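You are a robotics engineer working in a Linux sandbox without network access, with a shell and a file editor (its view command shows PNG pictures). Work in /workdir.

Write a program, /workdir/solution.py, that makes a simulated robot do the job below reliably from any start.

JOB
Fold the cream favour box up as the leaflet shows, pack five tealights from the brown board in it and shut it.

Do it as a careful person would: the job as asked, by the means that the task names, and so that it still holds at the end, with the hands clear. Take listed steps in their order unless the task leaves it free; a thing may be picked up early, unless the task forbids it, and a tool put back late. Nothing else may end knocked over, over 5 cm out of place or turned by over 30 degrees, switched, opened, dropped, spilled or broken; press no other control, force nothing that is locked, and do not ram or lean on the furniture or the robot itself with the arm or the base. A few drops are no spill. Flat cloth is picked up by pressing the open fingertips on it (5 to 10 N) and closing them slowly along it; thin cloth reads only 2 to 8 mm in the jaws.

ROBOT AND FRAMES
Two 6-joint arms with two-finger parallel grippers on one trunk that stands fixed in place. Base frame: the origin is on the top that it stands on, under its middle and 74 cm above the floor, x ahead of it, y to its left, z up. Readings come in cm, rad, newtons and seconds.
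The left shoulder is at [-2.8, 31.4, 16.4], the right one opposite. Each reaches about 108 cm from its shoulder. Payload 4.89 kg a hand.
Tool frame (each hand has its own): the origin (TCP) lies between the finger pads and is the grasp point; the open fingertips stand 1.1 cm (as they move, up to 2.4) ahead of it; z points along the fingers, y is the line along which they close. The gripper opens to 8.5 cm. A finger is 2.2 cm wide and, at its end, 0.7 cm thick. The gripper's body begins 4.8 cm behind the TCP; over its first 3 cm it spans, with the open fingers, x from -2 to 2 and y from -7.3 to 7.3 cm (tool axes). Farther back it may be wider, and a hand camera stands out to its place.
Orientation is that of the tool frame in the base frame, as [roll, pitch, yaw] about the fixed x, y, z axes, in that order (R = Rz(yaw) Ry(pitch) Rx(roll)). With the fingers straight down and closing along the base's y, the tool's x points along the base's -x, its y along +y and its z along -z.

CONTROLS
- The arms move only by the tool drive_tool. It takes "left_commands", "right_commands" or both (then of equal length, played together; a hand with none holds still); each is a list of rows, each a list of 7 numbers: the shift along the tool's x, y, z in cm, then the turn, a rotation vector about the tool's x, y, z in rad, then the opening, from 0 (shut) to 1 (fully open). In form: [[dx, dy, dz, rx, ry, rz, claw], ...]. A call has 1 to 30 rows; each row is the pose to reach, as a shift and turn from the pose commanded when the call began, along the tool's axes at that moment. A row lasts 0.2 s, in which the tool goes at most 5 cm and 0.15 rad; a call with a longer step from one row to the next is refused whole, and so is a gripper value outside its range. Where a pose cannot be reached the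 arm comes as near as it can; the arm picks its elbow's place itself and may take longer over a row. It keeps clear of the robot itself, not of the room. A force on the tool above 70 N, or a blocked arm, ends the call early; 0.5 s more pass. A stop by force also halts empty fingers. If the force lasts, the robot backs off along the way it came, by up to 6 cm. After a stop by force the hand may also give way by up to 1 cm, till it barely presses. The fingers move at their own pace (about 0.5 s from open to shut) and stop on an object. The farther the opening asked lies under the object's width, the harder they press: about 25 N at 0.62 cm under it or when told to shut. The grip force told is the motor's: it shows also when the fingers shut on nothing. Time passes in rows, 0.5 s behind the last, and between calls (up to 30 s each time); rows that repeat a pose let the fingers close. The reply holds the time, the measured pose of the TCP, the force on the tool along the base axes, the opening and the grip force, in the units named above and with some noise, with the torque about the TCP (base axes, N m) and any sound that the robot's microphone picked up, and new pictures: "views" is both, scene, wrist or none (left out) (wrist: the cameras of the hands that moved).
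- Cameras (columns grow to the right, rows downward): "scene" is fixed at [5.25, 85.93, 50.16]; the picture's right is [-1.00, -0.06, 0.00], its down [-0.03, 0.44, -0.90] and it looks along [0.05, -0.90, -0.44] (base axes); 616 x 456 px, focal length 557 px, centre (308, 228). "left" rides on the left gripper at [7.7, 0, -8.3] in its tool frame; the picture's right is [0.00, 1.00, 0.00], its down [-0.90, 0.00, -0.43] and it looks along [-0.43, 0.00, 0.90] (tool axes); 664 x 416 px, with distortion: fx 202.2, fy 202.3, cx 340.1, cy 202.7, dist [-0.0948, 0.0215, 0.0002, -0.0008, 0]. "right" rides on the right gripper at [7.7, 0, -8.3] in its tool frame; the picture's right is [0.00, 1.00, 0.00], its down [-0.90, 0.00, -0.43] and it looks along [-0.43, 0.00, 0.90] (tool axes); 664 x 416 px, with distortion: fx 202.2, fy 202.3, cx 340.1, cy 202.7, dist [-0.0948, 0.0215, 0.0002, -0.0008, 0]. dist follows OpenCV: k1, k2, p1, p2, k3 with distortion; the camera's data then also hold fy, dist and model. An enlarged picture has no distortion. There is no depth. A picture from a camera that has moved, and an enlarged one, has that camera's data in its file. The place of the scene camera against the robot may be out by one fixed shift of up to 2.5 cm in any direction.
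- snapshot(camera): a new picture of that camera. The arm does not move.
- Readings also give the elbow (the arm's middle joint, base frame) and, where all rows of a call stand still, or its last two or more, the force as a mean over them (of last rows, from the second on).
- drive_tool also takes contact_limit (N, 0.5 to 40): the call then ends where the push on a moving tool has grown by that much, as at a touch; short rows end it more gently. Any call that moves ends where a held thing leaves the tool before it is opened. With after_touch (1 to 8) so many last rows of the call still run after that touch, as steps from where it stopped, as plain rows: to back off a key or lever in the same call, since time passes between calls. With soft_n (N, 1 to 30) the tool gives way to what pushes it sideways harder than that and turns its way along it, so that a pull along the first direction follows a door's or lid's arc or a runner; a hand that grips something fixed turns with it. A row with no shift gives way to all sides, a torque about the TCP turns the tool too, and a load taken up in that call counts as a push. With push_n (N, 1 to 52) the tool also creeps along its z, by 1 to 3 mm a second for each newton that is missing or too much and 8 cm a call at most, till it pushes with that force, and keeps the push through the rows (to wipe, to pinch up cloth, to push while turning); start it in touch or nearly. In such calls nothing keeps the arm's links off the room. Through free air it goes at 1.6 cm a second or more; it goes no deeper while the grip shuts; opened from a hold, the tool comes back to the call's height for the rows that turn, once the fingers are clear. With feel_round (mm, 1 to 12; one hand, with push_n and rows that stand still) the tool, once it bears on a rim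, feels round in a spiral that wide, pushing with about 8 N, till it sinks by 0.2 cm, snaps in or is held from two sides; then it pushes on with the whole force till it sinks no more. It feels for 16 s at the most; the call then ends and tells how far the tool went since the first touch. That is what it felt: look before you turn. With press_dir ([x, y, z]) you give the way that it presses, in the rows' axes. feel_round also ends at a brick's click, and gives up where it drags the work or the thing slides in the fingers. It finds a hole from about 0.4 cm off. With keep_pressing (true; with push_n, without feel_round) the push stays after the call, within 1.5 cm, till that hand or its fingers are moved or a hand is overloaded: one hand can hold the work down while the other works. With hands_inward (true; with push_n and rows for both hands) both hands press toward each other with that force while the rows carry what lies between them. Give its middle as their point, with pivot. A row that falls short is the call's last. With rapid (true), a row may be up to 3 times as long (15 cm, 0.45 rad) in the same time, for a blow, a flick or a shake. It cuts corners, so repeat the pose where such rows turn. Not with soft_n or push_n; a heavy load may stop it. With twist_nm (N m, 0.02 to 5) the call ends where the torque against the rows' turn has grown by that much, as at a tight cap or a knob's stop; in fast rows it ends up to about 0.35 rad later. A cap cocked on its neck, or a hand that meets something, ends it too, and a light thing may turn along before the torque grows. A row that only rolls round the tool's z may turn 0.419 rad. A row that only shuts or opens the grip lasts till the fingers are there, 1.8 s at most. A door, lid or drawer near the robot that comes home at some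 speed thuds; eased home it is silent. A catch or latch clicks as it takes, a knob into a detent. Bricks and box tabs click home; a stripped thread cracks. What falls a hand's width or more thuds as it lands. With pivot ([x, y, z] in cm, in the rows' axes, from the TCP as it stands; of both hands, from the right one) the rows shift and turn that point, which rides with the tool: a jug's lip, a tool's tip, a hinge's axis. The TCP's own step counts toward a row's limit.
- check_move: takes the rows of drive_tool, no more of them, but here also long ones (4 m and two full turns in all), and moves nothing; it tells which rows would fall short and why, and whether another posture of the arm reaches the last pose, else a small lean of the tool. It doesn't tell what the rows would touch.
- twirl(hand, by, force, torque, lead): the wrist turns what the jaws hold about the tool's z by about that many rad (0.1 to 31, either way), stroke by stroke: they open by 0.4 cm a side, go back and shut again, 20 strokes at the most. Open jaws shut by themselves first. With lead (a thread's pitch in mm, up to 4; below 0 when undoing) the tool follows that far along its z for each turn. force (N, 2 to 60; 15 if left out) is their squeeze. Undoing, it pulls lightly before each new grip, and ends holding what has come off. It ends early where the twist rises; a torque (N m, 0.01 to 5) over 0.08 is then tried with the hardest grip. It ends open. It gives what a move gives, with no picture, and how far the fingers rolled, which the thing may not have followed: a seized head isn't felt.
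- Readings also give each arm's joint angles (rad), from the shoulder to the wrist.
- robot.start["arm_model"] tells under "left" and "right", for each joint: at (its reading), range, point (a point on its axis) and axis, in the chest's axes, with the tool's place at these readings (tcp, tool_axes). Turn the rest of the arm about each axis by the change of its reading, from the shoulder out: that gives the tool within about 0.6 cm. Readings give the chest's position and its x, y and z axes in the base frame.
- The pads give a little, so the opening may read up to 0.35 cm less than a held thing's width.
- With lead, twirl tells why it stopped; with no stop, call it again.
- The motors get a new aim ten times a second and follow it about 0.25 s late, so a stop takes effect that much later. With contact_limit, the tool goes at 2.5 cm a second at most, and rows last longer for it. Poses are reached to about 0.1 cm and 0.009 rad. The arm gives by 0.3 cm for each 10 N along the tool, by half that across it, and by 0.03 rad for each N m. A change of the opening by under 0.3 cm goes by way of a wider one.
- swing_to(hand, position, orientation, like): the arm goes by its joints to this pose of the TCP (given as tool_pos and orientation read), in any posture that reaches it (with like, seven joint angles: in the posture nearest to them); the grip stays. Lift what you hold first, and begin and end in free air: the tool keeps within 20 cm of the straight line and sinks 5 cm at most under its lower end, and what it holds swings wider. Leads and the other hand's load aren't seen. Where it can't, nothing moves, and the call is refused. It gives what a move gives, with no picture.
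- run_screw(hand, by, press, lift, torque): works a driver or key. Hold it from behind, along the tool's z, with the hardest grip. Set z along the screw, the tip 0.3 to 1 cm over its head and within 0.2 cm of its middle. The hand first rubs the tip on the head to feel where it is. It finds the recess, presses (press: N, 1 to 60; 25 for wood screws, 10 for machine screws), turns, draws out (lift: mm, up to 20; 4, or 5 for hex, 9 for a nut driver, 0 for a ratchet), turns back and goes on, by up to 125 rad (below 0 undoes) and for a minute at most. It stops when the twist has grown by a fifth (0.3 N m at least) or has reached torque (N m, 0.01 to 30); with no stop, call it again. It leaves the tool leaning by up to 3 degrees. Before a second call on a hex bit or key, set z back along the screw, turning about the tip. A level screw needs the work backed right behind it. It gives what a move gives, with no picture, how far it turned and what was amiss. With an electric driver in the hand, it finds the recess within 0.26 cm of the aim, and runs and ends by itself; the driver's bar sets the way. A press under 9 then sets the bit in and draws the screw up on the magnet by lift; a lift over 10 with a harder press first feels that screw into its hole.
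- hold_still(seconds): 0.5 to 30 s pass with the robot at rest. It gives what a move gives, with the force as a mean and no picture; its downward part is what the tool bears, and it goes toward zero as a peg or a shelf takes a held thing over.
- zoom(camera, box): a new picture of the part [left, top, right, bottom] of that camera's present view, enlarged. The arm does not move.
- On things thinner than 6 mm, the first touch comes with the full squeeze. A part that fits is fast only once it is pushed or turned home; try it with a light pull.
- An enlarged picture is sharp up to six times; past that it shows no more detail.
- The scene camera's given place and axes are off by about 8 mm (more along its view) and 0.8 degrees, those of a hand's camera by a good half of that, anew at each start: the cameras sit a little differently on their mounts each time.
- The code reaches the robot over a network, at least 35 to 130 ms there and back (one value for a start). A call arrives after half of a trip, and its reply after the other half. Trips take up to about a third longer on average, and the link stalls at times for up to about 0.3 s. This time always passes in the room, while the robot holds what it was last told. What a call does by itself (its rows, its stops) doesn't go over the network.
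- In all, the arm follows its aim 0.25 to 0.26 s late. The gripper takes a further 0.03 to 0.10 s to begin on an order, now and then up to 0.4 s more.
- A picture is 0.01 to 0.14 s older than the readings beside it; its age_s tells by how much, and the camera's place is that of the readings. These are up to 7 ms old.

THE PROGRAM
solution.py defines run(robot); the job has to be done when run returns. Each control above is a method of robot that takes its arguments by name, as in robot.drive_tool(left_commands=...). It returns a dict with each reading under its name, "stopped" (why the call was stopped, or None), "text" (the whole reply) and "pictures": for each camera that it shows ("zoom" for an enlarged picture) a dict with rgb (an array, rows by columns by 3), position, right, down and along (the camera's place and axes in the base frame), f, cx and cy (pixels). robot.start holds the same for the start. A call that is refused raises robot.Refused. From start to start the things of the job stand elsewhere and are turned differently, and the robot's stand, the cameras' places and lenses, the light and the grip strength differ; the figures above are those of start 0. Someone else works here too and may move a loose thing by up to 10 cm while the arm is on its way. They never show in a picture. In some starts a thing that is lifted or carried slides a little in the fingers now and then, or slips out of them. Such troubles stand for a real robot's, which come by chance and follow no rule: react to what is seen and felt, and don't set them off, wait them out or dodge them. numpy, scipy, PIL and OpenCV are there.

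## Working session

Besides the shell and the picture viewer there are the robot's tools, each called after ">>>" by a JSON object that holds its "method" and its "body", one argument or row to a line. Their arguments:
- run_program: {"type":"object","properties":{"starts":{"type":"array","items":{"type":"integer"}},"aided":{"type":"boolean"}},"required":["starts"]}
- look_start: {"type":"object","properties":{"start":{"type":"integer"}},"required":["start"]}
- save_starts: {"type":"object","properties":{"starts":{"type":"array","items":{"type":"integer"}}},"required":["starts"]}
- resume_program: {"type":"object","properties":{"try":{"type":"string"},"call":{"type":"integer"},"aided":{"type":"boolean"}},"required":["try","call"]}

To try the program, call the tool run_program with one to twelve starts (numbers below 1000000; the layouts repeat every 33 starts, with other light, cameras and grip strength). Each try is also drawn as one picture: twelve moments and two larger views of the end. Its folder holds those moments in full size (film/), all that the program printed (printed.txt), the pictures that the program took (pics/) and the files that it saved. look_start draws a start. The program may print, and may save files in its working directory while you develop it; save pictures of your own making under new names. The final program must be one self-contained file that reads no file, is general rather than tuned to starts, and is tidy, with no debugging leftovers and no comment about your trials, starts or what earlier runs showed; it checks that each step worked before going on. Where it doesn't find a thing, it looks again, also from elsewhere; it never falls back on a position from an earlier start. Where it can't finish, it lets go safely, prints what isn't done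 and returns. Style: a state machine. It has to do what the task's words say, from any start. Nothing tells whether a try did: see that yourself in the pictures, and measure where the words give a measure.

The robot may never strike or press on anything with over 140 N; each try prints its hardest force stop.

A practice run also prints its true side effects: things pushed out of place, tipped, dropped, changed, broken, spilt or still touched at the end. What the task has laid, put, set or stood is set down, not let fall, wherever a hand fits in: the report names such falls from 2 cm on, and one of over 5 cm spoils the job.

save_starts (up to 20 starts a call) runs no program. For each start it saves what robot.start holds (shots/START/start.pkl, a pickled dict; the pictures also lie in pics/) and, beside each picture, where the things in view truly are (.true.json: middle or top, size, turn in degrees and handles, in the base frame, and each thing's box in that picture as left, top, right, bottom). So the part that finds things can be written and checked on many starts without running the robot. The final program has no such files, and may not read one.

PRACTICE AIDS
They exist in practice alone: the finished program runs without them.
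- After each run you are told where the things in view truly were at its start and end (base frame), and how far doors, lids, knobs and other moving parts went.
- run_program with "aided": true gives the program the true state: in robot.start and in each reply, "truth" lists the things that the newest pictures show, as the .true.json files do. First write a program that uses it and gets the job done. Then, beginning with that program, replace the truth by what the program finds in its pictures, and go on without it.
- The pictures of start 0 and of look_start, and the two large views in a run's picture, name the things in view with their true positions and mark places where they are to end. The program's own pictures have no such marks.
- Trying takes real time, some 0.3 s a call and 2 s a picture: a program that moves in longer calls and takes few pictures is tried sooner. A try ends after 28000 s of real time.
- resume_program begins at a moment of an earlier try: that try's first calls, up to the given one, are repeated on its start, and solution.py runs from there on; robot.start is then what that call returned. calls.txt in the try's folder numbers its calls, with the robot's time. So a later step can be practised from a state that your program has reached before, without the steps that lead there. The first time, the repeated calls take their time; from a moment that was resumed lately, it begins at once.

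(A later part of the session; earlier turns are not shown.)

```bash
cd /workdir; cat src/f_pack.py src/x1.py src/x2.py src/y_truth.py src/z_dev.py; ls tools; cat tools/lf.sh tools/lg.sh
```

```text
# ---------------------------------------------------------------- packing
# A tealight is lowered where there is room and slid to its place: (the way the fingers close, path).

SPOTS = [(0, [(5.6, -.1)]), (90, [(0, 1.5), (1.5, 3.4), (2.7, 3.4)]),
         (90, [(-2, -.5), (-2.6, 1.5), (-2.6, 3.4), (-.6, 3.4)]), (0, [(-5.6, .1)]), (90, [(0, -2.9), (0, -1.4)])]
GRIP_DEPTH, CARRY_HEIGHT = 1.2, 7.2


def light_grip(foot, yaw, lean, width=0.):
    """The pose that holds a tealight standing at foot."""
    R = rot_z(yaw) @ frame(vec(sind(lean), 0, -cosd(lean)), Y)
    return tip_at(foot + (LIGHT_HEIGHT - GRIP_DEPTH) * Z, R, 2 * LIGHT_RADIUS)._replace(w=width)


class Placing(Task):
    """One tealight's way into the box. Its stance: which tealight, the hand's roll as it takes it,
    its lean, and which way round it stands in the box."""

    def __init__(self, room, spot):
        self.name, (self.yaw, self.path) = 'tealight', spot
        self.feet = room.lights - LIGHT_HEIGHT / 2 * Z
        self.bounds = np.array([(0, len(self.feet) - .001), (-180, 180), (-20, 20), (0, 1.999)]).T
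        self.start = self.swept = box_points(room.state)

    def take(self, stance, height=0., width=6.5):
        return light_grip(self.feet[stance[..., 0].astype(int)] + height * Z, stance[..., 1], stance[..., 2], width)

    def put(self, stance, point, height=CARD, width=0.):
        return light_grip(vec(*point, height), self.yaw + 180 * stance[..., 3].astype(int), stance[..., 2], width)

    def clearance(self, room, side, places, stances, floor):
        def arm(pose):
            q, usable = inverse(side, pose)
            spheres = forward(side, q, pose.w + 0 * q[:, 0])[1]
            return q, spheres, np.where(usable, room.arm_gap(spheres), -20)

        taking, spheres, gap = arm(self.take(stances))
        neighbours = np.array([np.r_[np.delete(room.lights, i, 0), [-50 * Z]] for i in range(len(self.feet))])
        hand, radii = spheres[:, HAND:], RADII[HAND:]
        gap = least(gap, 2.5, arm(self.take(stances, 14))[2], gaps(to_local(places, hand), radii, raised(self.start), 0) + 1.5,
                    gaps(hand, radii, neighbours[stances[:, 0].astype(int)], 2.1) + 2)
        for point, height in ((self.path[-1], CARD), (self.path[0], CARD), (self.path[0], CARRY_HEIGHT)):
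            putting, _, free = arm(pose_at(places, self.put(stances, point, height, 5.)))
            gap = np.minimum(gap, free)
        return gap - .03 * abs(stances[:, 2]) - .03 * abs(taking - putting)[:, 5]


class Packer:
    """Carries tealights into the box."""

    def __init__(self, folder):
        self.folder, self.rig, self.room, self.eyes = folder, folder.rig, folder.room, folder.eyes

    def carry(self, arm, goal):
        """Straight and level if that way is free."""
        start, turn = arm.aim, turn_between(arm.aim.R, goal.R)
        line = [Pose(start.p + (goal.p - start.p) * t, start.R @ Rotation.from_rotvec(turn * t).as_matrix(), 0.)
                for t in np.linspace(0, 1, 16)]
        spheres = self.rig.spheres_at(arm, line)[0]
        if min(self.rig.path_gap(arm, line), arm_gap(spheres, self.rig.other(arm).spheres()).min()) > 1:
            self.rig.play({arm: [goal]}, 3.)
        else:
            DEV.log(' carry by route')  #DEV
            self.rig.travel(arm, goal)

    def pack_one(self, spot):
        rig, room = self.rig, self.room
        task, stance, arm = self.folder.make_room(lambda state: [Placing(room, spot)])
        index = int(stance[0])

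        def put(*arguments):
            return pose_at(room.box, task.put(stance, *arguments))

        rig.make_way(arm, [task.take(stance), task.take(stance, 14), put(task.path[0]), put(task.path[0], 14)])
        rig.travel(arm, task.take(stance, 12))
        task.feet[index] = self.eyes.find_light(arm, index) - LIGHT_HEIGHT / 2 * Z
        rig.play({arm: [task.take(stance, 2.5)]})
        if rig.play({arm: [task.take(stance)]}, contact_limit=6):
            raise Trouble('a finger met something')
        rig.play({arm: [task.take(stance, width=0.)]}, wait=3)
        rig.lost_hold = False
        rig.play({arm: [task.take(stance, 1, 0.), task.take(stance, CARRY_HEIGHT - task.feet[index, 2], 0.)]}, 2.5)
        DEV.log(' lifted', arm.pose.w, arm.force, rig.lost_hold)  #DEV
        self.carry(arm, put(task.path[0], CARRY_HEIGHT))
        DEV.log(' carried', arm.pose.w, arm.force, rig.lost_hold)  #DEV
        touched = rig.play({arm: [put(task.path[0], CARD - .1)]}, contact_limit=4)
        DEV.log(' down', touched, arm.pose.p[2] - put(task.path[0]).p[2], arm.pose.w, arm.force)  #DEV
        floor = CARD + arm.pose.p[2] - put(task.path[0]).p[2] + .05
        rig.play({arm: [put(point, floor + .12) for point in task.path] + [put(task.path[-1], floor)]}, 1., wait=1)
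        DEV.log(' slid', arm.pose.w, arm.force)  #DEV
        width = 2 * LIGHT_RADIUS + .6
        rig.play({arm: [put(task.path[-1], floor, width)]}, wait=3)
        DEV.log(' open', arm.pose.w, arm.force)  #DEV
        rig.play({arm: [put(task.path[-1], floor + rise, width) for rise in (1.2, 3, 10)]})
        room.lights = np.delete(room.lights, index, 0)


def attempt(f,*a):
    for k in range(2):
        try: DEV.log('==',f.__name__,*a); f(*a); F.eyes.view_box(F.worker); return
        except Trouble as e:
            DEV.log('TROUBLE',e)
            for arm in F.rig.arms: arm.holding=False
            F.rig.play({arm:[shifted(arm.aim,max(0,14-arm.aim.p[2])*Z)] for arm in F.rig.arms}); F.eyes.view_box()
    raise SystemExit
def run(robot):
    global F
    rig=Rig(robot,Room()); eyes=TruthEyes(rig); F=Folder(rig,eyes); P=Packer(F); room=rig.room
    eyes.survey(); eyes.view_box()
    def group(f,names):
        tried=[]
        for k in range(len(names)):
            left=[n for n in names if room.state.get(n,0)<(62 if n in SIDES else 72)]
            left=[n for n in left if n not in tried]
            if left: attempt(f,left); tried.append(F.fold.name)
    group(F.fold_flap,SIDES); group(F.turn_ear,EARS)
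    if min(room.state.get(n,0) for n in EARS[:2])<60: return
    for k in range(2):
        if room.state.get('front wall',0)<80: attempt(F.fold_front)
    if room.state['inner wall']+room.state['wall top']<165: return
    group(F.fold_flap,LID_FLAPS)
    for spot in SPOTS[:0]: attempt(P.pack_one,spot); DEV.log(to_local(room.box,np.array([t['centre'] for t in DEV.tl])).round(1).tolist())
    attempt(F.shut_lid)
def lid(F,edge):
    def press(dy,dz):
        F.follow([shifted_mark(edge(90,90),vec(0,dy,dz))],step=.4,wait=1); DEV.say(F,f'lid press {dy} {dz}')
    press(0,0); press(-.2,-.3); press(-.2,-.6); press(0,.5); press(0,2); press(0,-.3); press(-.3,-.9)
    F.rig.call('hold_still',seconds=20); press(0,.5); press(0,2)
DEV.lid=lid
LAYOUTS=np.array([[14.0, 17.5, -170.0, 9.6, -24.2, -87.0, 40.6, -1.9, -105.0], [18.1, 16.4, 149.0, 16.6, -21.3, 82.0, 47.1, 3.3, -95.0], [16.7, 24.6, 165.0, 10.7, -19.5, 87.0, 43.8, 15.7, -104.0], [11.7, 27.3, -168.0, 18.3, -21.1, -26.0, 46.7, 14.0, -90.0], [8.2, 21.5, -172.0, 12.4, -22.2, 168.0, 43.1, 7.0, -104.0], [18.2, 28.0, 15.0, 19.7, -13.2, -154.0, 47.9, 0.7, -86.0], [8.2, 20.1, -144.0, 20.4, -20.7, -105.0, 43.5, 14.6, -88.0], [11.5, 26.2, -160.0, 20.1, -12.4, 87.0, 48.8, 12.1, -85.0], [9.5, 24.8, -178.0, 16.7, -19.7, 1.0, 41.9, 22.4, -86.0], [6.8, 22.3, 156.0, 11.8, -22.0, -176.0, 41.9, 6.5, -79.0], [8.7, 18.5, 156.0, 14.0, -20.1, -100.0, 42.3, 15.3, -97.0], [13.4, 22.5, 3.0, 15.9, -22.6, -110.0, 47.9, 2.0, -90.0], [9.2, 20.9, 158.0, 21.4, -24.2, -75.0, 42.7, 15.6, -99.0], [10.6, 17.2, 156.0, 16.3, -21.3, -93.0, 45.1, 1.5, -85.0], [17.9, -19.0, -3.0, 15.1, 20.6, 79.0, -18.0, -12.0, 90.0], [9.0, 24.0, 156.0, 14.8, -17.7, -9.0, 46.3, 10.9, -75.0], [9.1, -20.8, 6.0, 14.0, 22.0, 88.0, -18.0, -12.0, 90.0], [20.5, 19.9, 19.0, 20.2, -13.4, 25.0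, 47.2, 11.7, -88.0], [12.3, 22.2, -142.0, 24.1, -18.4, -1.0, 48.3, 4.6, -100.0], [14.2, -20.1, 18.0, 11.2, 20.2, 82.0, -18.0, -12.0, 90.0], [16.8, -26.0, -17.0, 18.3, 20.0, -82.0, -18.0, -12.0, 90.0], [6.4, -24.0, -33.0, 9.2, 23.7, -69.0, -18.0, -12.0, 90.0], [5.4, 20.5, -155.0, 12.5, -18.9, -76.0, 39.2, 14.3, -90.0], [17.6, 26.2, 159.0, 17.4, -20.1, 61.0, 47.4, 3.9, -93.0], [14.9, 22.2, -179.0, 15.0, -17.2, -84.0, 43.4, -2.6, -96.0], [18.0, 27.5, -8.0, 11.3, -16.9, 88.0, 48.3, -0.5, -93.0], [14.2, 23.2, -170.0, 11.6, -15.5, 87.0, 45.1, 9.7, -85.0], [8.3, 22.3, 160.0, 20.4, -18.5, -96.0, 42.4, 20.6, -96.0], [3.8, 21.4, 143.0, 8.8, -23.7, -82.0, 37.1, 18.4, -85.0], [16.7, -26.5, 169.0, 7.6, 24.9, 87.0, -18.0, -12.0, 90.0], [9.4, 27.0, -7.0, 15.1, -25.0, -103.0, 37.7, 10.3, -97.0], [11.7, 22.5, 171.0, 11.3, -18.3, -90.0, 40.0, -3.4, -98.0], [8.5, 21.2, 155.0, 20.8, -16.9, -11.0, 49.4, 9.2, -94.0]]).reshape(-1,3,3)
class TruthEyes(Eyes):
    def shoot(s,tag,arms,**more):
        pics={}; seen={}; tl=[]
        for a in arms:
            r=s.rig.call('snapshot',camera=getattr(a,'name',a)); pics.update(r['pictures']); seen.update(DEV.seen); tl+=[t for t in DEV.tl if t['centre'] not in [u['centre'] for u in tl]]
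        DEV.seen=seen; DEV.tl=tl; DEV.keep(tag,dict(pictures=pics),s.rig,state=dict(s.room.state),box=s.room.box,**more)
    def survey(s):
        rig,room=s.rig,s.room
        DEV.called('start',rig.robot.start); DEV.keep('start',rig.robot.start,rig)
        for a in rig.arms:
            if abs(a.pose.p[1])>66:
                foot=FOOT*[1,a.side,1]; d=(a.pose.p-foot)*[1,1,0]; rig.play({a:[shifted(a.aim,-d*(1-34/norm(d)))]})
        rig.play({a:[Pose(np.r_[a.aim.p[:2],44],a.aim.R,0.)] for a in rig.arms})
        for a in sorted(rig.arms,key=lambda a:-a.side*a.pose.p[1]): rig.travel(a,Pose(vec(22,-18*a.side,46),frame(-Z,Y),0.))
        s.shoot('survey',[*rig.arms,'scene'])
        DEV.layout=norm(LAYOUTS[:,0]-DEV.place('box')).argmin(); _,room.board,room.leaflet=LAYOUTS[DEV.layout]
        room.table=(-35,25) if room.leaflet[0]<0 else (-4,60)
        room.lights=np.array([t['centre'] for t in DEV.tl]); room.box=DEV.place('box'); DEV.log('survey',room.box,room.board,room.leaflet,len(room.lights))
    def view_box(s,fav=None):
        room=s.room; a=s.go_look(to_world(room.box,np.array([[0,3.,0]]))[0],room.box[2]+np.array([0,180,20,-20,160,200]),(24,29,34),fav)
        s.shoot('view',[a]); room.box=DEV.place('box'); room.state={**room.state,**DEV.ang()}
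        DEV.log(f'[{DEV.n}] t={DEV.t} view',a.name,room.box,DEV.changes())
    def confirm_box(s,arms,tol):
        s.shoot('confirm',arms)
        if 'box' in DEV.seen:
            p=DEV.place('box'); d=norm((p-s.room.box)*[1,1,.2]); s.room.box=p
            if d>tol: DEV.log('MOVED',p,d); raise Trouble('the box has moved')
    def find_light(s,arm,i):
        s.shoot('light',[arm]); c=np.array([t['centre'] for t in DEV.tl]); c=c[norm(c-s.room.lights[i]).argmin()]
        if norm(c-s.room.lights[i])>.5: DEV.log('LIGHT MOVED',c,s.room.lights[i])
        return c
def say(f,tag):
    a=f.worker; force=a.force@rot_z(f.room.box[2]); n=DEV.n; ex=DEV.extra(dict(text=DEV.text))
    if tag[:3]=='lid' and tag[4:6] not in ('60','70'): f.eyes.shoot(tag,f.rig.arms)
    elif DEV.verbose(tag): f.rig.call('snapshot',camera=a.name)
    DEV.log(f'  [{n}]',tag,'f',np.round([force@f.fold.out,force@f.fold.across,force[2]],1),'w',a.pose.w,'z',round(a.pose.p[2]+tip_length(a.pose.w)*a.pose.R[2,2],2),'hf',f.holder.force[2],DEV.changes(),ex)
DEV.say=say; DEV.verbose=lambda tag:tag not in('preload','stroke 1','rest','stroke 2','gripped','ear 50','ear over','over','bent')

def resumed(robot,layout,make_fold,stance,worker,state={}):
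    global F
    rig=Rig(robot,Room()); room=rig.room; eyes=TruthEyes(rig); F=Folder(rig,eyes); _,room.board,room.leaflet=LAYOUTS[layout]; room.table=(-35,25) if room.leaflet[0]<0 else (-4,60)
    eyes.shoot('resume',rig.arms); room.box=DEV.place('box'); room.state={**DEV.ang(),**state}
    if make_fold:
        F.fold,F.stance,F.worker=make_fold(room.state),np.array(stance),rig.arms[worker]; F.holder=rig.other(F.worker); F.holder.holding=True
        F.holder.aim=shifted(F.holder.aim._replace(w=0.),-F.holder.force/STIFFNESS*[.5,.5,1])
    return F
import pickle, time
np.set_printoptions(precision=2, suppress=True, linewidth=200)
class Dev:
    def __init__(s): s.f=open('log.txt','a'); s.n=0; s.truth={}; s.seen={}; s.tl=[]; s.t=0; s.k=0; s.last={}
    def log(s,*a): print(*a,file=s.f,flush=True)
    def extra(s,r):
        keys=('head pan','stops so far','time','left_','right_','chest','left joints','right joints','stopped in row')
        return ' | '.join(l for l in r['text'].split('\n') if not l.startswith(keys))[:200]
    def called(s,name,r):
        s.n+=1; s.t=r.get('time',s.t); s.text=r['text']
        if name=='drive_tool' and not r['stopped'] and s.extra(r): s.log('   note:',s.extra(r))
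        if r.get('truth') is not None and r.get('pictures'):
            s.seen={t['name'].replace('cream favour ','').replace('box ','').replace('lid wing','wing').replace('lid flap','flap').replace('tuck flap','flap'):t for t in r['truth']}; s.truth.update(s.seen)
            s.tl=[t for t in r['truth'] if t['name']=='tealight']
    def ang(s): return {k:t['now'] for k,t in s.seen.items() if 'now' in t}
    def place(s,n): t=s.truth[n]; return np.array([*t['centre'][:2],t['yaw']],float)
    def changes(s):
        a=s.ang(); c={k:v for k,v in a.items() if abs(v-s.last.get(k,0))>1.5}; s.last.update(c); return ' '.join(f'{k}={v}' for k,v in c.items())
    def keep(s,tag,reply,rig,**more):
        s.k+=1; pickle.dump(dict(tag=tag,pictures=reply['pictures'],truth=s.truth,seen=list(s.seen),tl=s.tl,q=[a.q for a in rig.arms],poses=[tuple(a.pose) for a in rig.arms],**more),open(f'v{s.k:03d}.pkl','wb'))
DEV=Dev()
crop.py
dry.py
ed.py
geo.py
lay.py
layouts.py
lf.sh
lg.sh
mont.py
top.py
top2.py
#!/bin/bash
cd /workdir; for d in $(ls -d runs/* | tail -$1); do echo "#### $d"; grep TROUBLE $d/log.txt | cut -c1-150; sed -n "/== $2/,\$p" $d/log.txt | grep -v "stop: .*by as much" | grep -Ev "${3:-plan |touch|preload|stroke|rest f|gripped|ear 50| shift| over f|== fold_flap| view}" | sed -e 's/  */ /g' -e 's/left/L/g; s/right/R/g; s/front/F/g; s/back/B/g; s/ wall//g; s/hf [0-9.]*//' | cut -c1-140 | uniq -w 50; done
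#!/bin/bash
# lg.sh N pattern-to-drop
cd /workdir; for d in $(ls -d runs/* | tail -$1); do echo "#### $d"; grep -v "stop: .*by as much" $d/log.txt | grep -Ev "${2:-zzzz}" | sed -e 's/  */ /g' -e 's/left/L/g; s/right/R/g; s/front/F/g; s/back/B/g; s/ wall//g' | cut -c1-${3:-150}; done
```

```bash
cd /workdir; for s in 1 11 17 25; do echo == $s; tools/lf.sh 041 "inner wall" 2>/dev/null | head -0; done; ls runs/041_start11 | head -50; grep -n "up \|crease\|flat\|slid\|low\|shut\|down\|loose\|home\|stop" runs/041_start11/printed.txt | tail -40 | cut -c1-260
```

```text
== 1
== 11
== 17
== 25
calls.txt
film
film.png
log.txt
pics
printed.txt
solution.py
v001.pkl
v002.pkl
v003.pkl
v004.pkl
v005.pkl
v006.pkl
v007.pkl
v008.pkl
v009.pkl
v010.pkl
v011.pkl
v012.pkl
v013.pkl
v014.pkl
v015.pkl
v016.pkl
v017.pkl
v018.pkl
v019.pkl
v020.pkl
v021.pkl
v022.pkl
v023.pkl
v024.pkl
v025.pkl
v026.pkl
v027.pkl
v028.pkl
v029.pkl
v030.pkl
v031.pkl
v032.pkl
v033.pkl
v034.pkl
v035.pkl
v036.pkl
v037.pkl
```

```bash
cd /workdir; tools/lf.sh 4 fold_front | cut -c1-130
```

```text
#### runs/041_start1
== fold_F
 [184] up f [1.9 0.2 2.3] w 0.0 z 7.84  inner=17.3 top=42.8 F=90.5 R F ear=90.2 L F ear=90.2 
 [188] crease f [-0.7 -1. 9. ] w 2.4 z 5.76  top=51.7 inner=10.9 
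 [190] flat f [ 2. -0.7 5. ] w 2.54 z 4.84  top=60.6 F=81.7 
 [192] slid f [ 1.3 -0.5 4.2] w 3.49 z 4.7  top=55.9 F=90.0 
 [195] low f [-0.9 3.2 7.3] w 4.65 z 1.76  F=87.9 top=88.6 inner=15.7 
 stop: stopped in row 4 (R hand): the held thing L the tool; the commanded pose is now the measured one | [1.48 0.06 2.69 2.86 2.0
 stop: stopped in row 1 (R hand): the held thing L the tool; the commanded pose is now the measured one | [1.48 0.06 2.69 2.88 2.0
 [220] shut f [-3. 1.5 7. ] w 3.79 z 1.93  top=93.2 F=86.0 
 [222] low f [6.2 1.4 6.7] w 3.96 z 1.68  F=90.5 top=95.2 inner=11.8 
 stop: stopped in row 4 (R hand): the held thing L the tool; the commanded pose is now the measured one | [1.48 0.06 2.69 2.89 2.0
 stop: stopped in row 1 (R hand): the held thing L the tool; the commanded pose is now the measured one | [1.48 0.06 2.7 2.89 2.08
 [228] shut f [-2.7 -0.1 6.8] w 3.7 z 1.9  F=86.9 inner=13.5 
 [230] low f [ 6.8 -0.7 8.3] w 4.13 z 1.65  F=90.5 inner=10.9 
 stop: stopped in row 4 (R hand): the held thing L the tool; the commanded pose is now the measured one | [1.48 0.06 2.69 2.88 2.0
 stop: stopped in row 1 (R hand): the held thing L the tool; the commanded pose is now the measured one | [1.48 0.06 2.69 2.88 2.0
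 [237] shut f [-2.5 2.6 6.8] w 3.85 z 1.92  F=86.6 inner=13.6 
 [239] low f [7.7 0.6 8.8] w 4.07 z 1.77  F=90.5 inner=10.9 
 stop: stopped in row 4 (R hand): the held thing L the tool; the commanded pose is now the measured one | [1.48 0.06 2.69 2.88 2.0
 stop: stopped in row 1 (R hand): the held thing L the tool; the commanded pose is now the measured one | [1.47 0.06 2.7 2.88 2.08
 [245] shut f [-2.8 -0.7 7.9] w 3.88 z 1.98  F=86.7 inner=12.7 
 [247] low f [5.7 1.8 9.3] w 3.95 z 1.79  F=90.5 inner=11.1 
 stop: stopped in row 4 (R hand): the held thing L the tool; the commanded pose is now the measured one | [1.48 0.06 2.69 2.87 2.0
 stop: stopped in row 1 (R hand): the held thing L the tool; the commanded pose is now the measured one | [1.47 0.05 2.7 2.88 2.08
 [258] shut f [-2.8 -1.2 6.1] w 3.78 z 1.93  F=86.2 inner=14.5 
 stop: stopped in row 4 (R hand): the held thing L the tool; the commanded pose is now the measured one | [1.48 0.06 2.69 2.85 2.0
 stop: stopped in row 2 (R hand): the held thing L the tool; the commanded pose is now the measured one | [1.48 0.06 2.7 2.88 2.09
 stop: stopped in row 1 (R hand): the held thing L the tool; the commanded pose is now the measured one | [1.47 0.06 2.7 2.88 2.08
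 [263] down f [ 1.2 -4.5 13.3] w 4.25 z 1.49  top=93.2 inner=20.6 
 [265] loose f [-1. -3. 8.] w 4.11 z 1.45  top=96.2 inner=17.0 
 [268] home f [ -1.2 -10.3 26.5] w 0.0 z 5.56  top=94.6 F=61.3 
== fold_F
 [288] crease f [ 0.8 -1.2 3. ] w 2.2 z 5.9  top=78.7 F=90.2 
 [290] flat f [-0.8 0.4 9.7] w 2.23 z 5.43  top=97.4 inner=11.2 
 [292] slid f [ 0.6 -0.9 4.7] w 3.02 z 5.03  top=95.6 
 [295] low f [-6.8 -3.9 22.5] w 3.89 z 2.5  top=98.4 inner=59.1 
 stop: stopped in row 1 (R hand): the held thing L the tool; the commanded pose is now the measured one | [ 1.49 0.09 2.68 2.87 2.
 [299] shut f [-12.9 6.4 30.2] w 1.86 z 2.91  top=96.1 inner=64.1 
 [301] low f [-0.3 -1.2 1.4] w 2.67 z 1.26  inner=61.5 
 [304] shut f [-0.5 0.3 -3.6] w 0.95 z 1.49  inner=105.1 top=75.2 
 note: heard: click, click
 [306] down f [-0.6 -4.4 9.1] w 0.95 z 1.32  inner=100.0 top=80.4 heard: click, click
 [308] loose f [ 0.6 -0.3 -0.2] w 2.67 z 1.15  
 [311] home f [-1.1 -8.2 28.8] w 0.0 z 5.69  top=94.6 inner=84.6 
== shut_lid
 [426] lid f [ 1.6 -1. -0.7] w 0.01 z 10.0 -1.0 lid=45.1 
 [429] lid 60 15 f [ 2.2 -0.4 0.8] w 0.01 z 12.63  lid=58.5 
 [431] lid 60 35 f [ 0.7 -0.6 0.8] w 0.01 z 14.77  lid=78.0 
 [433] lid 60 55 f [ 3.1 -0.9 2.3] w 0.01 z 15.21  R wing=95.5 lid=88.2 
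 [435] lid 60 70 f [ 1.5 -1.5 0.2] w 0.01 z 14.18  R wing=109.7 lid=90.8 R B ear=147.7 
 [437] lid 70 75 f [-0. 0.5 1. ] w 0.01 z 12.06  lid=104.1 R B ear=161.1 
 [439] lid 80 80 f [-0.2 -0.2 -1.1] w 0.01 z 9.53  R B ear=94.1 R wing=91.4 
 [442] lid 85 85 f [-0.3 -0.5 -0.1] w 0.01 z 7.8 -0.3 
 [445] lid 90 88 f [-0. 0.3 0.2] w 0.01 z 6.09  B=15.4 
 [448] lid press 0 0 f [-0.5 0.3 -0.3] w 0.01 z 5.82  
 [451] lid press -0.2 -0.3 f [ 0.5 -0.8 -0.3] w 0.01 z 5.47  
 [454] lid press -0.2 -0.6 f [-1. 0.9 -0.2] w 0.01 z 5.18  
 [457] lid press 0 0.5 f [ 0.6 -0.5 -0.1] w 0.01 z 6.32 -0.6 
 [460] lid press 0 2 f [-0.1 0.6 -0.2] w 0.01 z 7.74 -0.7 
 [463] lid press 0 -0.3 f [ 0.4 0.4 -0.4] w 0.01 z 5.46  
 [466] lid press -0.3 -0.9 f [-1. 0.3 0.1] w 0.01 z 4.87  
 [470] lid press 0 0.5 f [ 0.1 -0.2 -0.4] w 0.01 z 6.23 -0.2 
 [473] lid press 0 2 f [-0.2 0.4 0.3] w 0.01 z 7.73  
#### runs/041_start11
TROUBLE the front wall did not come upright
TROUBLE the front wall did not come upright
TROUBLE the front wall did not come upright
== fold_F
 [194] up f [2.3 1.1 1.7] w 0.01 z 8.12  inner=24.3 top=34.8 F=90.5 R F ear=90.3 L F ear=90.3 
 [198] crease f [ 1. -0.5 7.8] w 2.34 z 6.18  top=38.7 inner=16.7 
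 [200] flat f [0.1 0.3 8.2] w 2.42 z 5.47  
 [202] slid f [3.8 1. 4.3] w 3.2 z 5.28  top=45.1 inner=21.1 
TROUBLE the F did not come upR
== fold_F
 [218] crease f [0.5 1.6 9.5] w 2.28 z 6.15  top=56.4 F=88.1 R F ear=89.5 
 [220] flat f [2.5 0.1 9.7] w 2.47 z 5.41  top=62.9 inner=17.9 F=78.4 
 [222] slid f [-0.2 0.7 5. ] w 3.23 z 5.05  top=58.9 F=88.8 
 [225] low f [ 8. 2.9 18. ] w 3.79 z 2.29  top=81.9 F=90.6 inner=24.0 R F ear=94.5 L F ear=94.7 
 stop: stopped in row 4 (R hand): the held thing L the tool; the commanded pose is now the measured one | [ 0.26 -0.09 2.55 2.1 1.
 [229] shut f [-3.1 -1.6 5.7] w 3.52 z 2.17  top=88.0 F=86.6 L F ear=89.3 R F ear=89.3 
 [231] low f [10.6 -0.8 13.1] w 3.52 z 2.0  top=90.2 F=90.5 inner=20.3 L F ear=91.7 
 stop: stopped in row 4 (R hand): the held thing L the tool; the commanded pose is now the measured one | [ 0.26 -0.09 2.54 2.1 1.
 [235] shut f [-0.7 0.2 2.9] w 3.52 z 2.07  top=92.1 F=86.9 L F ear=89.4 
 [237] low f [14.1 -3. 13.8] w 3.52 z 1.97  F=90.5 inner=18.2 
 stop: stopped in row 4 (R hand): the held thing L the tool; the commanded pose is now the measured one | [ 0.26 -0.09 2.54 2.11 1
 [241] shut f [0.6 0.2 2.4] w 3.52 z 2.13  F=86.3 inner=22.4 
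 [243] low f [12.4 -1.6 13.5] w 3.52 z 2.02  F=90.5 inner=17.2 L F ear=91.0 R F ear=90.9 
 stop: stopped in row 4 (R hand): the held thing L the tool; the commanded pose is now the measured one | [ 0.26 -0.09 2.54 2.11 1
 [247] shut f [-0.1 -1.7 1.1] w 3.52 z 2.15  F=86.3 inner=21.1 L F ear=89.4 
 [249] low f [13.5 -3.2 10.6] w 3.52 z 2.02  F=90.5 inner=17.5 
 [252] shut f [-0.3 1.2 1.2] w 3.52 z 2.14  F=86.6 inner=20.7 
 [254] down f [ 1.5 -0.3 15.1] w 3.52 z 1.98  top=96.7 inner=16.2 R side=90.0 
 [256] loose f [-2.6 -3.5 10.8] w 3.52 z 1.98  
 [259] home f [ 4. -1.5 10.8] w 3.6 z 5.47  inner=18.9 top=92.9 F=58.7 L F ear=93.0 
== fold_F
 [277] crease f [0.3 0.8 2.6] w 3.56 z 6.0  inner=14.9 top=79.6 F=62.2 
 [279] flat f [ 1.2 -0.4 5.4] w 3.6 z 5.36  inner=17.2 top=91.8 F=64.3 L F ear=92.7 
 [281] slid f [ 2.7 -0.9 8.7] w 3.71 z 5.41  F=72.6 L F ear=100.2 
TROUBLE the F did not come upR
== fold_F
 [297] crease f [ 0.6 -1.5 3.6] w 2.21 z 6.17  top=75.9 F=88.5 R F ear=89.6 
 [299] flat f [-0.5 -0.6 8.8] w 2.23 z 5.68  top=96.4 inner=15.0 
 [301] slid f [-0.3 2.6 5.1] w 3.02 z 5.37  top=91.2 inner=17.1 F=90.4 
TROUBLE the F did not come upR
#### runs/041_start17
== fold_F
 [186] up f [ 1.4 -0.6 3.9] w 0.0 z 8.11  inner=16.5 top=40.5 F=90.5 L F ear=90.7 R F ear=90.2 
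 [190] crease f [-0.7 -0.2 7.7] w 2.28 z 6.02  top=48.7 inner=9.6 
 [192] flat f [1.8 0.7 8. ] w 2.52 z 5.17  F=86.9 
 [194] slid f [-0.3 1.3 4.5] w 3.26 z 5.0  top=52.1 inner=12.8 F=89.9 
 [197] low f [ 4.2 0.6 13.4] w 3.89 z 2.11  top=85.0 inner=19.8 
 stop: stopped in row 4 (R hand): the held thing L the tool; the commanded pose is now the measured one | [ 1.24 -0.24 2.72 2.45 1
 [201] shut f [-3.7 -3.5 8.4] w 3.48 z 2.15  top=90.2 F=86.6 L side=88.9 
 [203] low f [ 7.8 -4. 15.5] w 3.51 z 1.99  F=90.6 inner=18.2 R F ear=93.6 L F ear=94.2 
 [206] shut f [-2.3 -1.6 7. ] w 3.51 z 1.99  top=91.9 F=86.9 inner=20.0 R F ear=89.4 L F ear=89.4 
 [208] low f [ 9.5 -4. 14.1] w 3.51 z 1.92  top=89.7 F=90.5 R F ear=91.5 L F ear=94.0 
 [211] shut f [-1.4 -1.7 4.9] w 3.51 z 1.96  top=92.3 F=87.0 R F ear=89.4 L F ear=89.4 
 [213] low f [ 7.8 -1.2 10.8] w 3.51 z 1.86  top=90.1 F=90.5 L F ear=93.9 
 [216] shut f [-1.3 0. 5.6] w 3.51 z 1.91  top=92.9 F=87.0 L F ear=89.4 
 [218] low f [ 8.5 -3.6 11.9] w 3.51 z 1.84  top=90.6 F=90.5 L F ear=93.9 
 [221] shut f [-1.7 -2.8 3.4] w 3.51 z 1.9  top=92.9 F=87.0 L F ear=89.4 
 [223] down f [ 0.4 -6.4 14.3] w 3.51 z 1.79  
 [225] loose f [ 0.5 -7.4 12.8] w 3.51 z 1.79  
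 [228] home f [0.6 1.7 4.9] w 3.57 z 5.16  inner=13.2 top=90.7 F=68.7 L F ear=95.1 
== fold_F
 [246] crease f [ 1.4 -1.4 4.3] w 3.57 z 5.83  top=77.0 F=74.1 
 [248] flat f [1.5 1.1 5.1] w 3.75 z 5.18  top=87.8 F=78.4 L F ear=90.6 
 [250] slid f [ 1.7 -1.3 7.3] w 3.83 z 4.98  F=90.5 L side=88.9 L F ear=93.3 
 [253] low f [-0.8 0.5 7.7] w 8.03 z 2.81  top=94.4 inner=13.2 F=86.8 L F ear=89.4 
 stop: stopped in row 4 (R hand): the held thing L the tool; the commanded pose is now the measured one | [ 1.33 -0.18 2.69 2.42 1
 [257] shut f [ 1. 2.6 16.7] w 4.19 z 2.41  top=85.4 F=78.9 inner=25.0 R side=90.2 
 [259] low f [ 4.1 3.6 10.4] w 3.8 z 1.63  F=90.0 top=96.7 inner=14.7 L side=90.5 
 [262] shut f [-8.8 -2.1 5.3] w 3.75 z 1.73  F=86.1 top=91.9 inner=22.4 
 [264] low f [ 6.5 -2.6 12.5] w 3.8 z 1.67  F=90.3 top=93.8 inner=17.2 
 [267] shut f [-5.1 -3. 4.4] w 3.76 z 1.73  F=87.1 
 [269] low f [12.7 -2.8 12.4] w 3.76 z 1.65  F=90.5 
 [272] shut f [-6.3 0.2 3.5] w 3.76 z 1.71  F=87.1 
 [274] low f [14.3 -3.7 12.1] w 3.76 z 1.64  F=90.5 
 [277] shut f [-7.3 -1.9 5.8] w 3.76 z 1.67  F=87.2 
 [279] down f [-8.4 -0.8 19.4] w 3.76 z 1.67  inner=18.8 
 [281] loose f [-5.2 -1.9 18.5] w 3.76 z 1.67  
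 [284] home f [ 8.4 -6.4 25.5] w 3.66 z 5.53  inner=16.5 F=59.5 
#### runs/041_start25
TROUBLE the front wall did not come upright
TROUBLE the front wall did not come upright
== fold_F
 [190] up f [ 2.2 -0.1 1.3] w 0.0 z 8.43  inner=13.9 top=40.9 F=90.5 L F ear=90.1 
 [194] crease f [ 0.4 -2.6 8.5] w 2.2 z 6.61  top=55.2 inner=8.8 R F ear=90.1 
 [196] flat f [-0.8 1.7 8.8] w 2.2 z 5.88  top=90.1 R side=89.3 
 [198] slid f [1.6 1.4 4.6] w 3.03 z 5.65  top=87.2 
TROUBLE the F did not come upR
 stop: stopped in row 3 (R hand): the held thing L the tool; the commanded pose is now the measured one | [ 0.27 -0.31 2.59 2.16 1
== fold_F
 [215] crease f [1.6 1.3 3.7] w 2.18 z 6.08  top=73.6 inner=30.6 F=86.7 
 [217] flat f [-1.1 0.2 7.4] w 2.24 z 5.54  top=90.3 inner=37.4 
 [219] slid f [0.5 0.5 2.6] w 2.92 z 5.26  top=79.4 
 stop: stopped in row 3 (R hand): the held thing L the tool; the commanded pose is now the measured one | [ 0.21 -0.17 2.61 2.17 1
TROUBLE the F did not come upR
 stop: stopped in row 7 (R hand): the held thing L the tool; the commanded pose is now the measured one | heard: thud [ 0.39 -0.54
```

```bash
cd /workdir; for d in runs/039_start* runs/040_start*; do echo "#### $d"; sed -n "/== fold_front/,\$p" $d/log.txt | grep -v "stop: .*by as much" | grep -Ev "plan |touch|preload|stroke|rest f|gripped|ear 50| shift| over f|== fold_flap| view" | sed -e 's/  */ /g' -e 's/left/L/g; s/right/R/g; s/front/F/g; s/back/B/g; s/ wall//g; s/hf [0-9.]*//' | cut -c1-120 | head -17; done; sed -n '/def fold_front/,/def shut_lid/p' runs/039_start11/solution.py
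```

```text
#### runs/039_start11
== fold_F
 [184] bent f [3.3 0.2 1.7] w 0.01  
 [185] rise f [ 1.8 -1.1 3. ] w 0.01  inner=14.6 top=39.8 F=68.0 
 [188] rolled f [ 1.5 -0.7 2.2] w 0.01  F=90.5 L F ear=90.1 
 [190] open f [ 0.2 -0.5 2.2] w 5.51  R F ear=90.1 
 [192] catch f [-0.1 -0.3 2.5] w 4.38  top=95.0 
 [194] tuck (-4.3, 2.2) None f [-2.3 -1. 4.2] w 2.61  top=98.0 inner=53.7 
 [196] tuck (-5.85, 2.7) None f [-6.4 0.7 -4.5] w 1.57  top=77.9 inner=91.0 F=88.9 
 [198] down 0.5 1.0 f [-2.3 0.4 2.6] w 1.57  
 [200] down 0.5 1.0 f [ 0.2 -3.5 18.8] w 1.52  
 [202] down 0.5 1.0 f [ 2.7 -7. 33.1] w 1.52  inner=93.0 
 [204] tuck (-4.3, 2.2) None f [ 3.2 0.2 -3. ] w 2.62  inner=82.0 top=73.6 
 [206] tuck (-5.85, 2.7) None f [-3.9 -0.9 -4.8] w 1.26  top=70.8 inner=103.4 B=2.0 
 [208] down 0 0.65 f [ 0. -0.4 -8.5] w 0.95  inner=109.9 
 [210] down 0.5 0.65 f [ 5.2 0.7 -3.9] w 0.91  
 [212] down 0.5 0.65 f [ 9.2 -5. 9.2] w 0.91  
 [214] down 0.5 0.65 f [ 9.7 -5.1 22.1] w 0.91  inner=108.1 
#### runs/039_start17
== fold_F
 [184] bent f [3.6 0.6 2.5] w 0.01  
 [185] rise f [ 1.4 -0. 2.9] w 0.01  inner=15.2 top=44.2 F=64.8 
 [188] rolled f [ 1.3 -1. 1.9] w 0.01  top=41.1 F=90.5 R F ear=90.1 
 [190] open f [0.3 1.4 2.2] w 5.56  inner=13.5 
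 [192] catch f [1.7 0.3 2. ] w 4.33  top=92.8 L F ear=90.0 
 stop: stopped in row 5 (R hand): the held thing L the tool; the commanded pose is now the measured one | [ 1.44 -0.15 2
 [195] tuck (-4.3, 2.2) None f [-2.5 -1.7 0.5] w 2.65  top=97.5 inner=53.0 
 [197] tuck (-5.85, 2.7) None f [-9.2 -1.3 -4.1] w 1.75  top=85.2 inner=79.8 F=88.8 
 [199] down 0.5 1.0 f [-4.8 -4.8 6.3] w 1.72  inner=81.4 
 [201] down 0.5 1.0 f [-4.6 -3.7 13.7] w 1.72  
 [203] down 0.5 1.0 f [-5.9 -6.8 25.9] w 1.72  top=83.5 
 [205] tuck (-4.3, 2.2) None f [ 1.7 -0.2 -1. ] w 2.47  inner=71.1 
 [207] tuck (-5.85, 2.7) None f [-2.9 2.8 -4.5] w 1.51  top=75.3 inner=95.1 
 [209] down 0 0.65 f [ 3.3 4.6 -4.6] w 0.95  top=71.2 inner=108.9 
 [211] down 0.5 0.65 f [6.2 0.3 4.6] w 0.95  F=90.4 
 [213] down 0.5 0.65 f [ 4.8 -4.1 12.5] w 0.95  top=79.3 inner=101.0 
#### runs/039_start25
== fold_F
 [188] bent f [ 3.4 -0.9 2.3] w 0.0  
 [189] rise f [ 2.4 -1.2 2. ] w 0.0  inner=14.5 top=39.4 F=66.5 
 [192] rolled f [1.6 0.2 1.6] w 0.0  F=90.5 R F ear=90.1 L F ear=90.1 
 [194] open f [ 0.7 -0.2 3.7] w 5.58  
 [196] catch f [-0.3 0.2 4. ] w 4.38  top=94.7 
 [198] tuck (-4.3, 2.2) None f [-1.8 -0.1 3.4] w 2.64  top=97.6 inner=55.1 
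 [200] tuck (-5.85, 2.7) None f [-8.5 -0.8 -4.8] w 1.39  top=72.4 inner=100.2 
 [202] down 0.5 1.0 f [-5.7 -3.8 6.1] w 1.32  
 [204] down 0.5 1.0 f [-1.5 -4.4 18.6] w 1.32  
 [206] down 0.5 1.0 f [-1.2 -2.1 21.1] w 1.32  inner=101.9 
 [208] tuck (-4.3, 2.2) None f [-0.1 0.7 0.3] w 2.5  
#### runs/039_start4
== fold_F
 [185] bent f [4.4 0.5 1.6] w 0.02  
 [186] rise f [2.2 0.1 2.9] w 0.02  inner=39.9 top=19.6 F=65.4 
 [189] rolled f [ 6.2 -2.5 5.4] w 0.02  inner=44.2 R B ear=76.3 F=81.6 R F ear=89.4 L F ear=89.3 
 [191] open f [0. 0.3 4.2] w 5.66  inner=46.9 F=79.9 
 [193] catch f [0.6 0.6 3.3] w 4.39  inner=97.0 F=90.2 
 [195] tuck (-4.3, 2.2) None f [-1.8 0.8 3.1] w 2.59  inner=134.0 
 [197] tuck (-5.85, 2.7) None f [ -5.7 3.5 -11. ] w 1.48  top=41.3 inner=127.9 
 [199] down 0 0.0 f [ -1.6 2. -13.9] w 0.94  top=54.6 inner=124.1 
 [201] down 0.5 0.0 f [-4.5 0.6 -4.9] w 0.93  top=57.5 inner=121.8 
 [203] down 0.5 0.0 f [-8.9 2. 8.5] w 0.93  
 [205] down 0.5 0.0 f [-11.1 -5.3 24. ] w 0.93  top=59.1 
 [207] tuck (-4.3, 2.2) None f [-1.1 0.4 0.3] w 2.6  inner=110.0 top=44.7 F=88.2 
 [209] tuck (-5.85, 2.7) None f [-2.2 -0.1 -0.5] w 1.14  top=50.8 inner=123.2 F=90.5 
 [211] down 0 0.65 f [-1.4 -2.2 0.6] w 1.0  top=55.7 
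 [213] down 0.5 0.65 f [-2.9 -3.5 6. ] w 0.91  top=59.0 inner=120.4 
 [215] down 0.5 0.65 f [-6.4 -4.1 14.1] w 0.91  
#### runs/040_start1
== fold_F
 [173] up f [0.1 0.3 2.9] w 0.0 z 8.2  inner=53.0 top=17.9 F=83.9 R F ear=89.1 
 [176] crease f [ 4.6 0.3 11.1] w 0.0 z 6.01  top=52.1 inner=45.0 F=90.8 R F ear=100.1 L F ear=99.9 L side=88.0 
 [178] flat f [ 0.5 5.1 29.5] w 0.0 z 5.47  top=96.5 inner=27.3 R F ear=92.4 L F ear=92.3 L side=90.3 
 [182] open f [-0. -0.9 -0.7] w 5.47 z 8.65  top=50.1 F=43.9 R F ear=89.1 
 [184] catch f [ 2.2 -0.5 3.6] w 5.52 z 4.94  inner=37.6 top=81.4 F=38.6 L F ear=87.5 
 stop: stopped in row 5 (L hand): the force on the tool passed its limit at 70 N (the readings are from after the stop);
TROUBLE stopped in row 5 (L hand): the force on the tool passed its limit at 70 N (the readings are from after the stop)
== fold_F
 [202] open f [-0.7 0.1 1.3] w 5.46 z 8.18  
 [204] catch f [1.3 2.2 2.9] w 5.51 z 5.12  inner=26.3 top=87.7 F=37.7 
 [208] low f [0.6 2.6 7.4] w 5.33 z 2.02  F=60.3 L F ear=119.8 R F ear=118.1 L side=86.1 
 [211] shut f [ 2. -1.3 3.1] w 4.9 z 2.11  F=48.7 L F ear=97.0 R F ear=96.1 
 [213] low f [3.2 0.1 4.5] w 4.79 z 1.82  F=56.7 L F ear=109.4 R F ear=108.7 
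 [216] shut f [ 1.3 -2.3 2.7] w 4.63 z 2.08  F=47.0 L F ear=90.4 R F ear=89.7 L side=87.7 
 [218] low f [3.7 0.3 5.2] w 4.63 z 1.86  F=55.0 L F ear=102.0 R F ear=101.4 
 [221] shut f [ 0.1 -0.4 1.8] w 4.52 z 2.12  F=46.3 top=89.6 L F ear=88.4 R F ear=89.7 
#### runs/040_start11
== fold_F
 [186] up f [ 0.7 -0.3 2.5] w 0.0 z 8.32  inner=43.2 top=26.1 F=83.1 R F ear=89.1 
 [189] crease f [ 3.2 -0.7 7.8] w 0.0 z 6.0  top=57.4 inner=34.7 F=91.0 L F ear=103.9 R F ear=103.9 
 [191] flat f [ 8.5 -4.7 28.8] w 0.0 z 5.68  top=77.9 inner=20.8 
 [195] open f [-0.9 0.6 0.4] w 5.57 z 8.76  top=38.9 F=38.6 L F ear=89.4 
 [197] catch f [ 0.6 -0.8 3.4] w 5.61 z 4.99  inner=38.1 F=33.6 top=80.8 R F ear=89.0 
 stop: stopped in row 5 (R hand): the force on the tool passed its limit at 75 N (the readings are from after the stop);
TROUBLE stopped in row 5 (R hand): the force on the tool passed its limit at 75 N (the readings are from after the stop)
== fold_F
 [216] open f [ 0.1 -0.6 0.1] w 5.54 z 8.5  
 [218] catch f [0.2 0.3 2.1] w 5.54 z 5.05  inner=22.9 top=92.4 F=36.0 
 stop: stopped in row 5 (R hand): the force on the tool passed its limit at 73 N (the readings are from after the stop);
TROUBLE stopped in row 5 (R hand): the force on the tool passed its limit at 73 N (the readings are from after the stop)
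#### runs/040_start25
== fold_F
 [187] up f [ 0.5 -0.1 2.6] w 0.04 z 8.23  inner=51.7 top=21.7 F=81.1 L F ear=88.8 R F ear=88.9 
 [190] crease f [ 4.1 -0.8 9.7] w 0.04 z 6.01  top=52.7 inner=42.5 F=90.8 L F ear=98.7 R F ear=98.7 
 [192] flat f [ 6.8 -3.9 25.7] w 0.04 z 5.7  top=77.0 inner=25.3 
 [196] open f [-1.8 -0.2 0.8] w 5.51 z 8.92  top=38.4 F=48.6 R F ear=88.9 L F ear=88.4 
 [198] catch f [-0.8 0.8 2. ] w 5.51 z 5.04  top=69.9 inner=41.7 F=81.0 
 [202] low f [-1.8 -0.1 3.5] w 2.68 z 1.65  inner=57.8 top=97.1 F=89.1 
 [205] shut f [ 4.1 -0.3 0.5] w 0.91 z 1.8  inner=110.1 top=69.9 
 [207] down f [ 6.4 -1.2 15.2] w 0.91 z 1.74  inner=105.9 top=74.4 
 [209] loose f [0.3 0.1 0. ] w 2.64 z 1.35  inner=103.9 
 note: heard: click, click
 [212] home f [-0.8 -4.9 21.2] w 0.0 z 5.63  top=86.7 inner=92.5 heard: click, click
== shut_lid
 [328] lid f [-0.3 0.1 0.1] w 0.0 z 10.22  L F ear=90.0 lid=12.5 
 [331] lid 60 15 f [-0.3 -0.4 -0.3] w 0.0 z 12.9  
 [334] lid 60 35 f [-0.1 -0. -0.3] w 0.0 z 14.98  
 [337] lid 60 55 f [-0.5 1. 0.1] w 0.0 z 15.36  
#### runs/040_start4
== fold_F
 [186] up f [ 0.3 -1.3 2.9] w 0.0 z 8.35  inner=18.9 top=55.0 F=74.8 
 [189] crease f [-1. 1.2 10.8] w 0.0 z 6.3  inner=12.2 F=90.2 L F ear=93.5 R F ear=89.8 
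 [191] flat f [-0.9 0.2 28.2] w 0.0 z 5.72  top=78.9 inner=14.1 L F ear=96.4 L side=87.3 
 [195] open f [0.4 0.8 2.1] w 5.47 z 9.06  inner=10.8 top=54.3 L side=85.4 F=36.3 L F ear=89.4 
 [197] catch f [ 1.8 -1.9 4.3] w 5.57 z 5.28  inner=14.7 top=86.6 F=41.6 
 [201] low f [30.1 -1.5 43.7] w 3.33 z 3.79  inner=-10.2 top=130.0 F=30.4 L side=91.1 R side=90.6 
 [204] shut f [21.2 1.1 37.5] w 2.95 z 3.61  top=132.8 F=26.4 L F ear=87.2 
 stop: stopped in row 2 (L hand): the held thing L the tool; the commanded pose is now the measured one | [1.04 0.72 1.6
 [207] low f [5.6 0.8 4.3] w 2.73 z 1.66  inner=7.8 L F ear=101.4 F=0.5 top=157.0 R F ear=101.5 
 [210] shut f [-7.2 -1.3 10.8] w 0.66 z 1.93  inner=64.8 L F ear=89.9 top=104.3 R F ear=90.1 L side=88.8 
 [212] down f [-10. -0. 17.3] w 0.84 z 1.5  inner=74.2 top=99.8 L side=90.7 
 [214] loose f [-0.9 0.4 1.9] w 2.73 z 1.22  inner=58.1 L F ear=95.9 top=119.2 R F ear=95.9 
 [217] home f [ 0. 0.1 -0.3] w 0.02 z 4.62  inner=37.2 L F ear=89.4 F=13.3 top=83.3 R F ear=89.0 
== fold_F
 [236] up f [-0.9 -0.3 -0.2] w 0.02 z 7.95  
 [239] crease f [ 0.6 -0.1 0.2] w 0.02 z 5.7  
    def fold_front(self):
        self.take_stance(lambda state: [front_fold(state)])
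        state = self.room.state
        edge = Edge('inner wall', state)
        self.lift_edge(edge, 48, 16)
        self.follow([edge(a) for a in (55, 62, 70)])
        DEV.say(self, 'bent')  #DEV
        self.follow([edge(70, wall) for wall in np.linspace(6, 60, 7)])
        DEV.say(self, 'rise')  #DEV
        self.follow([edge(70, wall) for wall in (70, 77, 83)])
        self.follow([edge(70, 83)._replace(roll=roll) for roll in range(10, 91, 10)])
        DEV.say(self, 'rolled')  #DEV
        self.follow([edge(70, 83)._replace(roll=90, width=width) for width in np.linspace(.5, 5.5, 11)])
        DEV.say(self, 'open')  #DEV
        self.follow([edge(angle, wall)._replace(roll=90, width=5.5) for angle, wall in ((77, 85), (84, 87), (91, 88))]
                    + [pinch_mark(state, -2.6, z, w) for z, w in ((5.2, 5.5), (4.6, 5.5), (4.5, 4.9), (4.4, 4.3))], wait=1)
        DEV.say(self, 'catch')  #DEV
        DEV.tuck(self, state)  #DEV
        away = pinch_mark(state, -4.85, 1.8, 3)
        self.follow([away], wait=2)
        self.follow([hovering(away)])
        self.room.state = {**state, **dict.fromkeys(FRONT + SIDES + EARS[:2], 90)}
        self.let_go()

    def shut_lid(self):
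```

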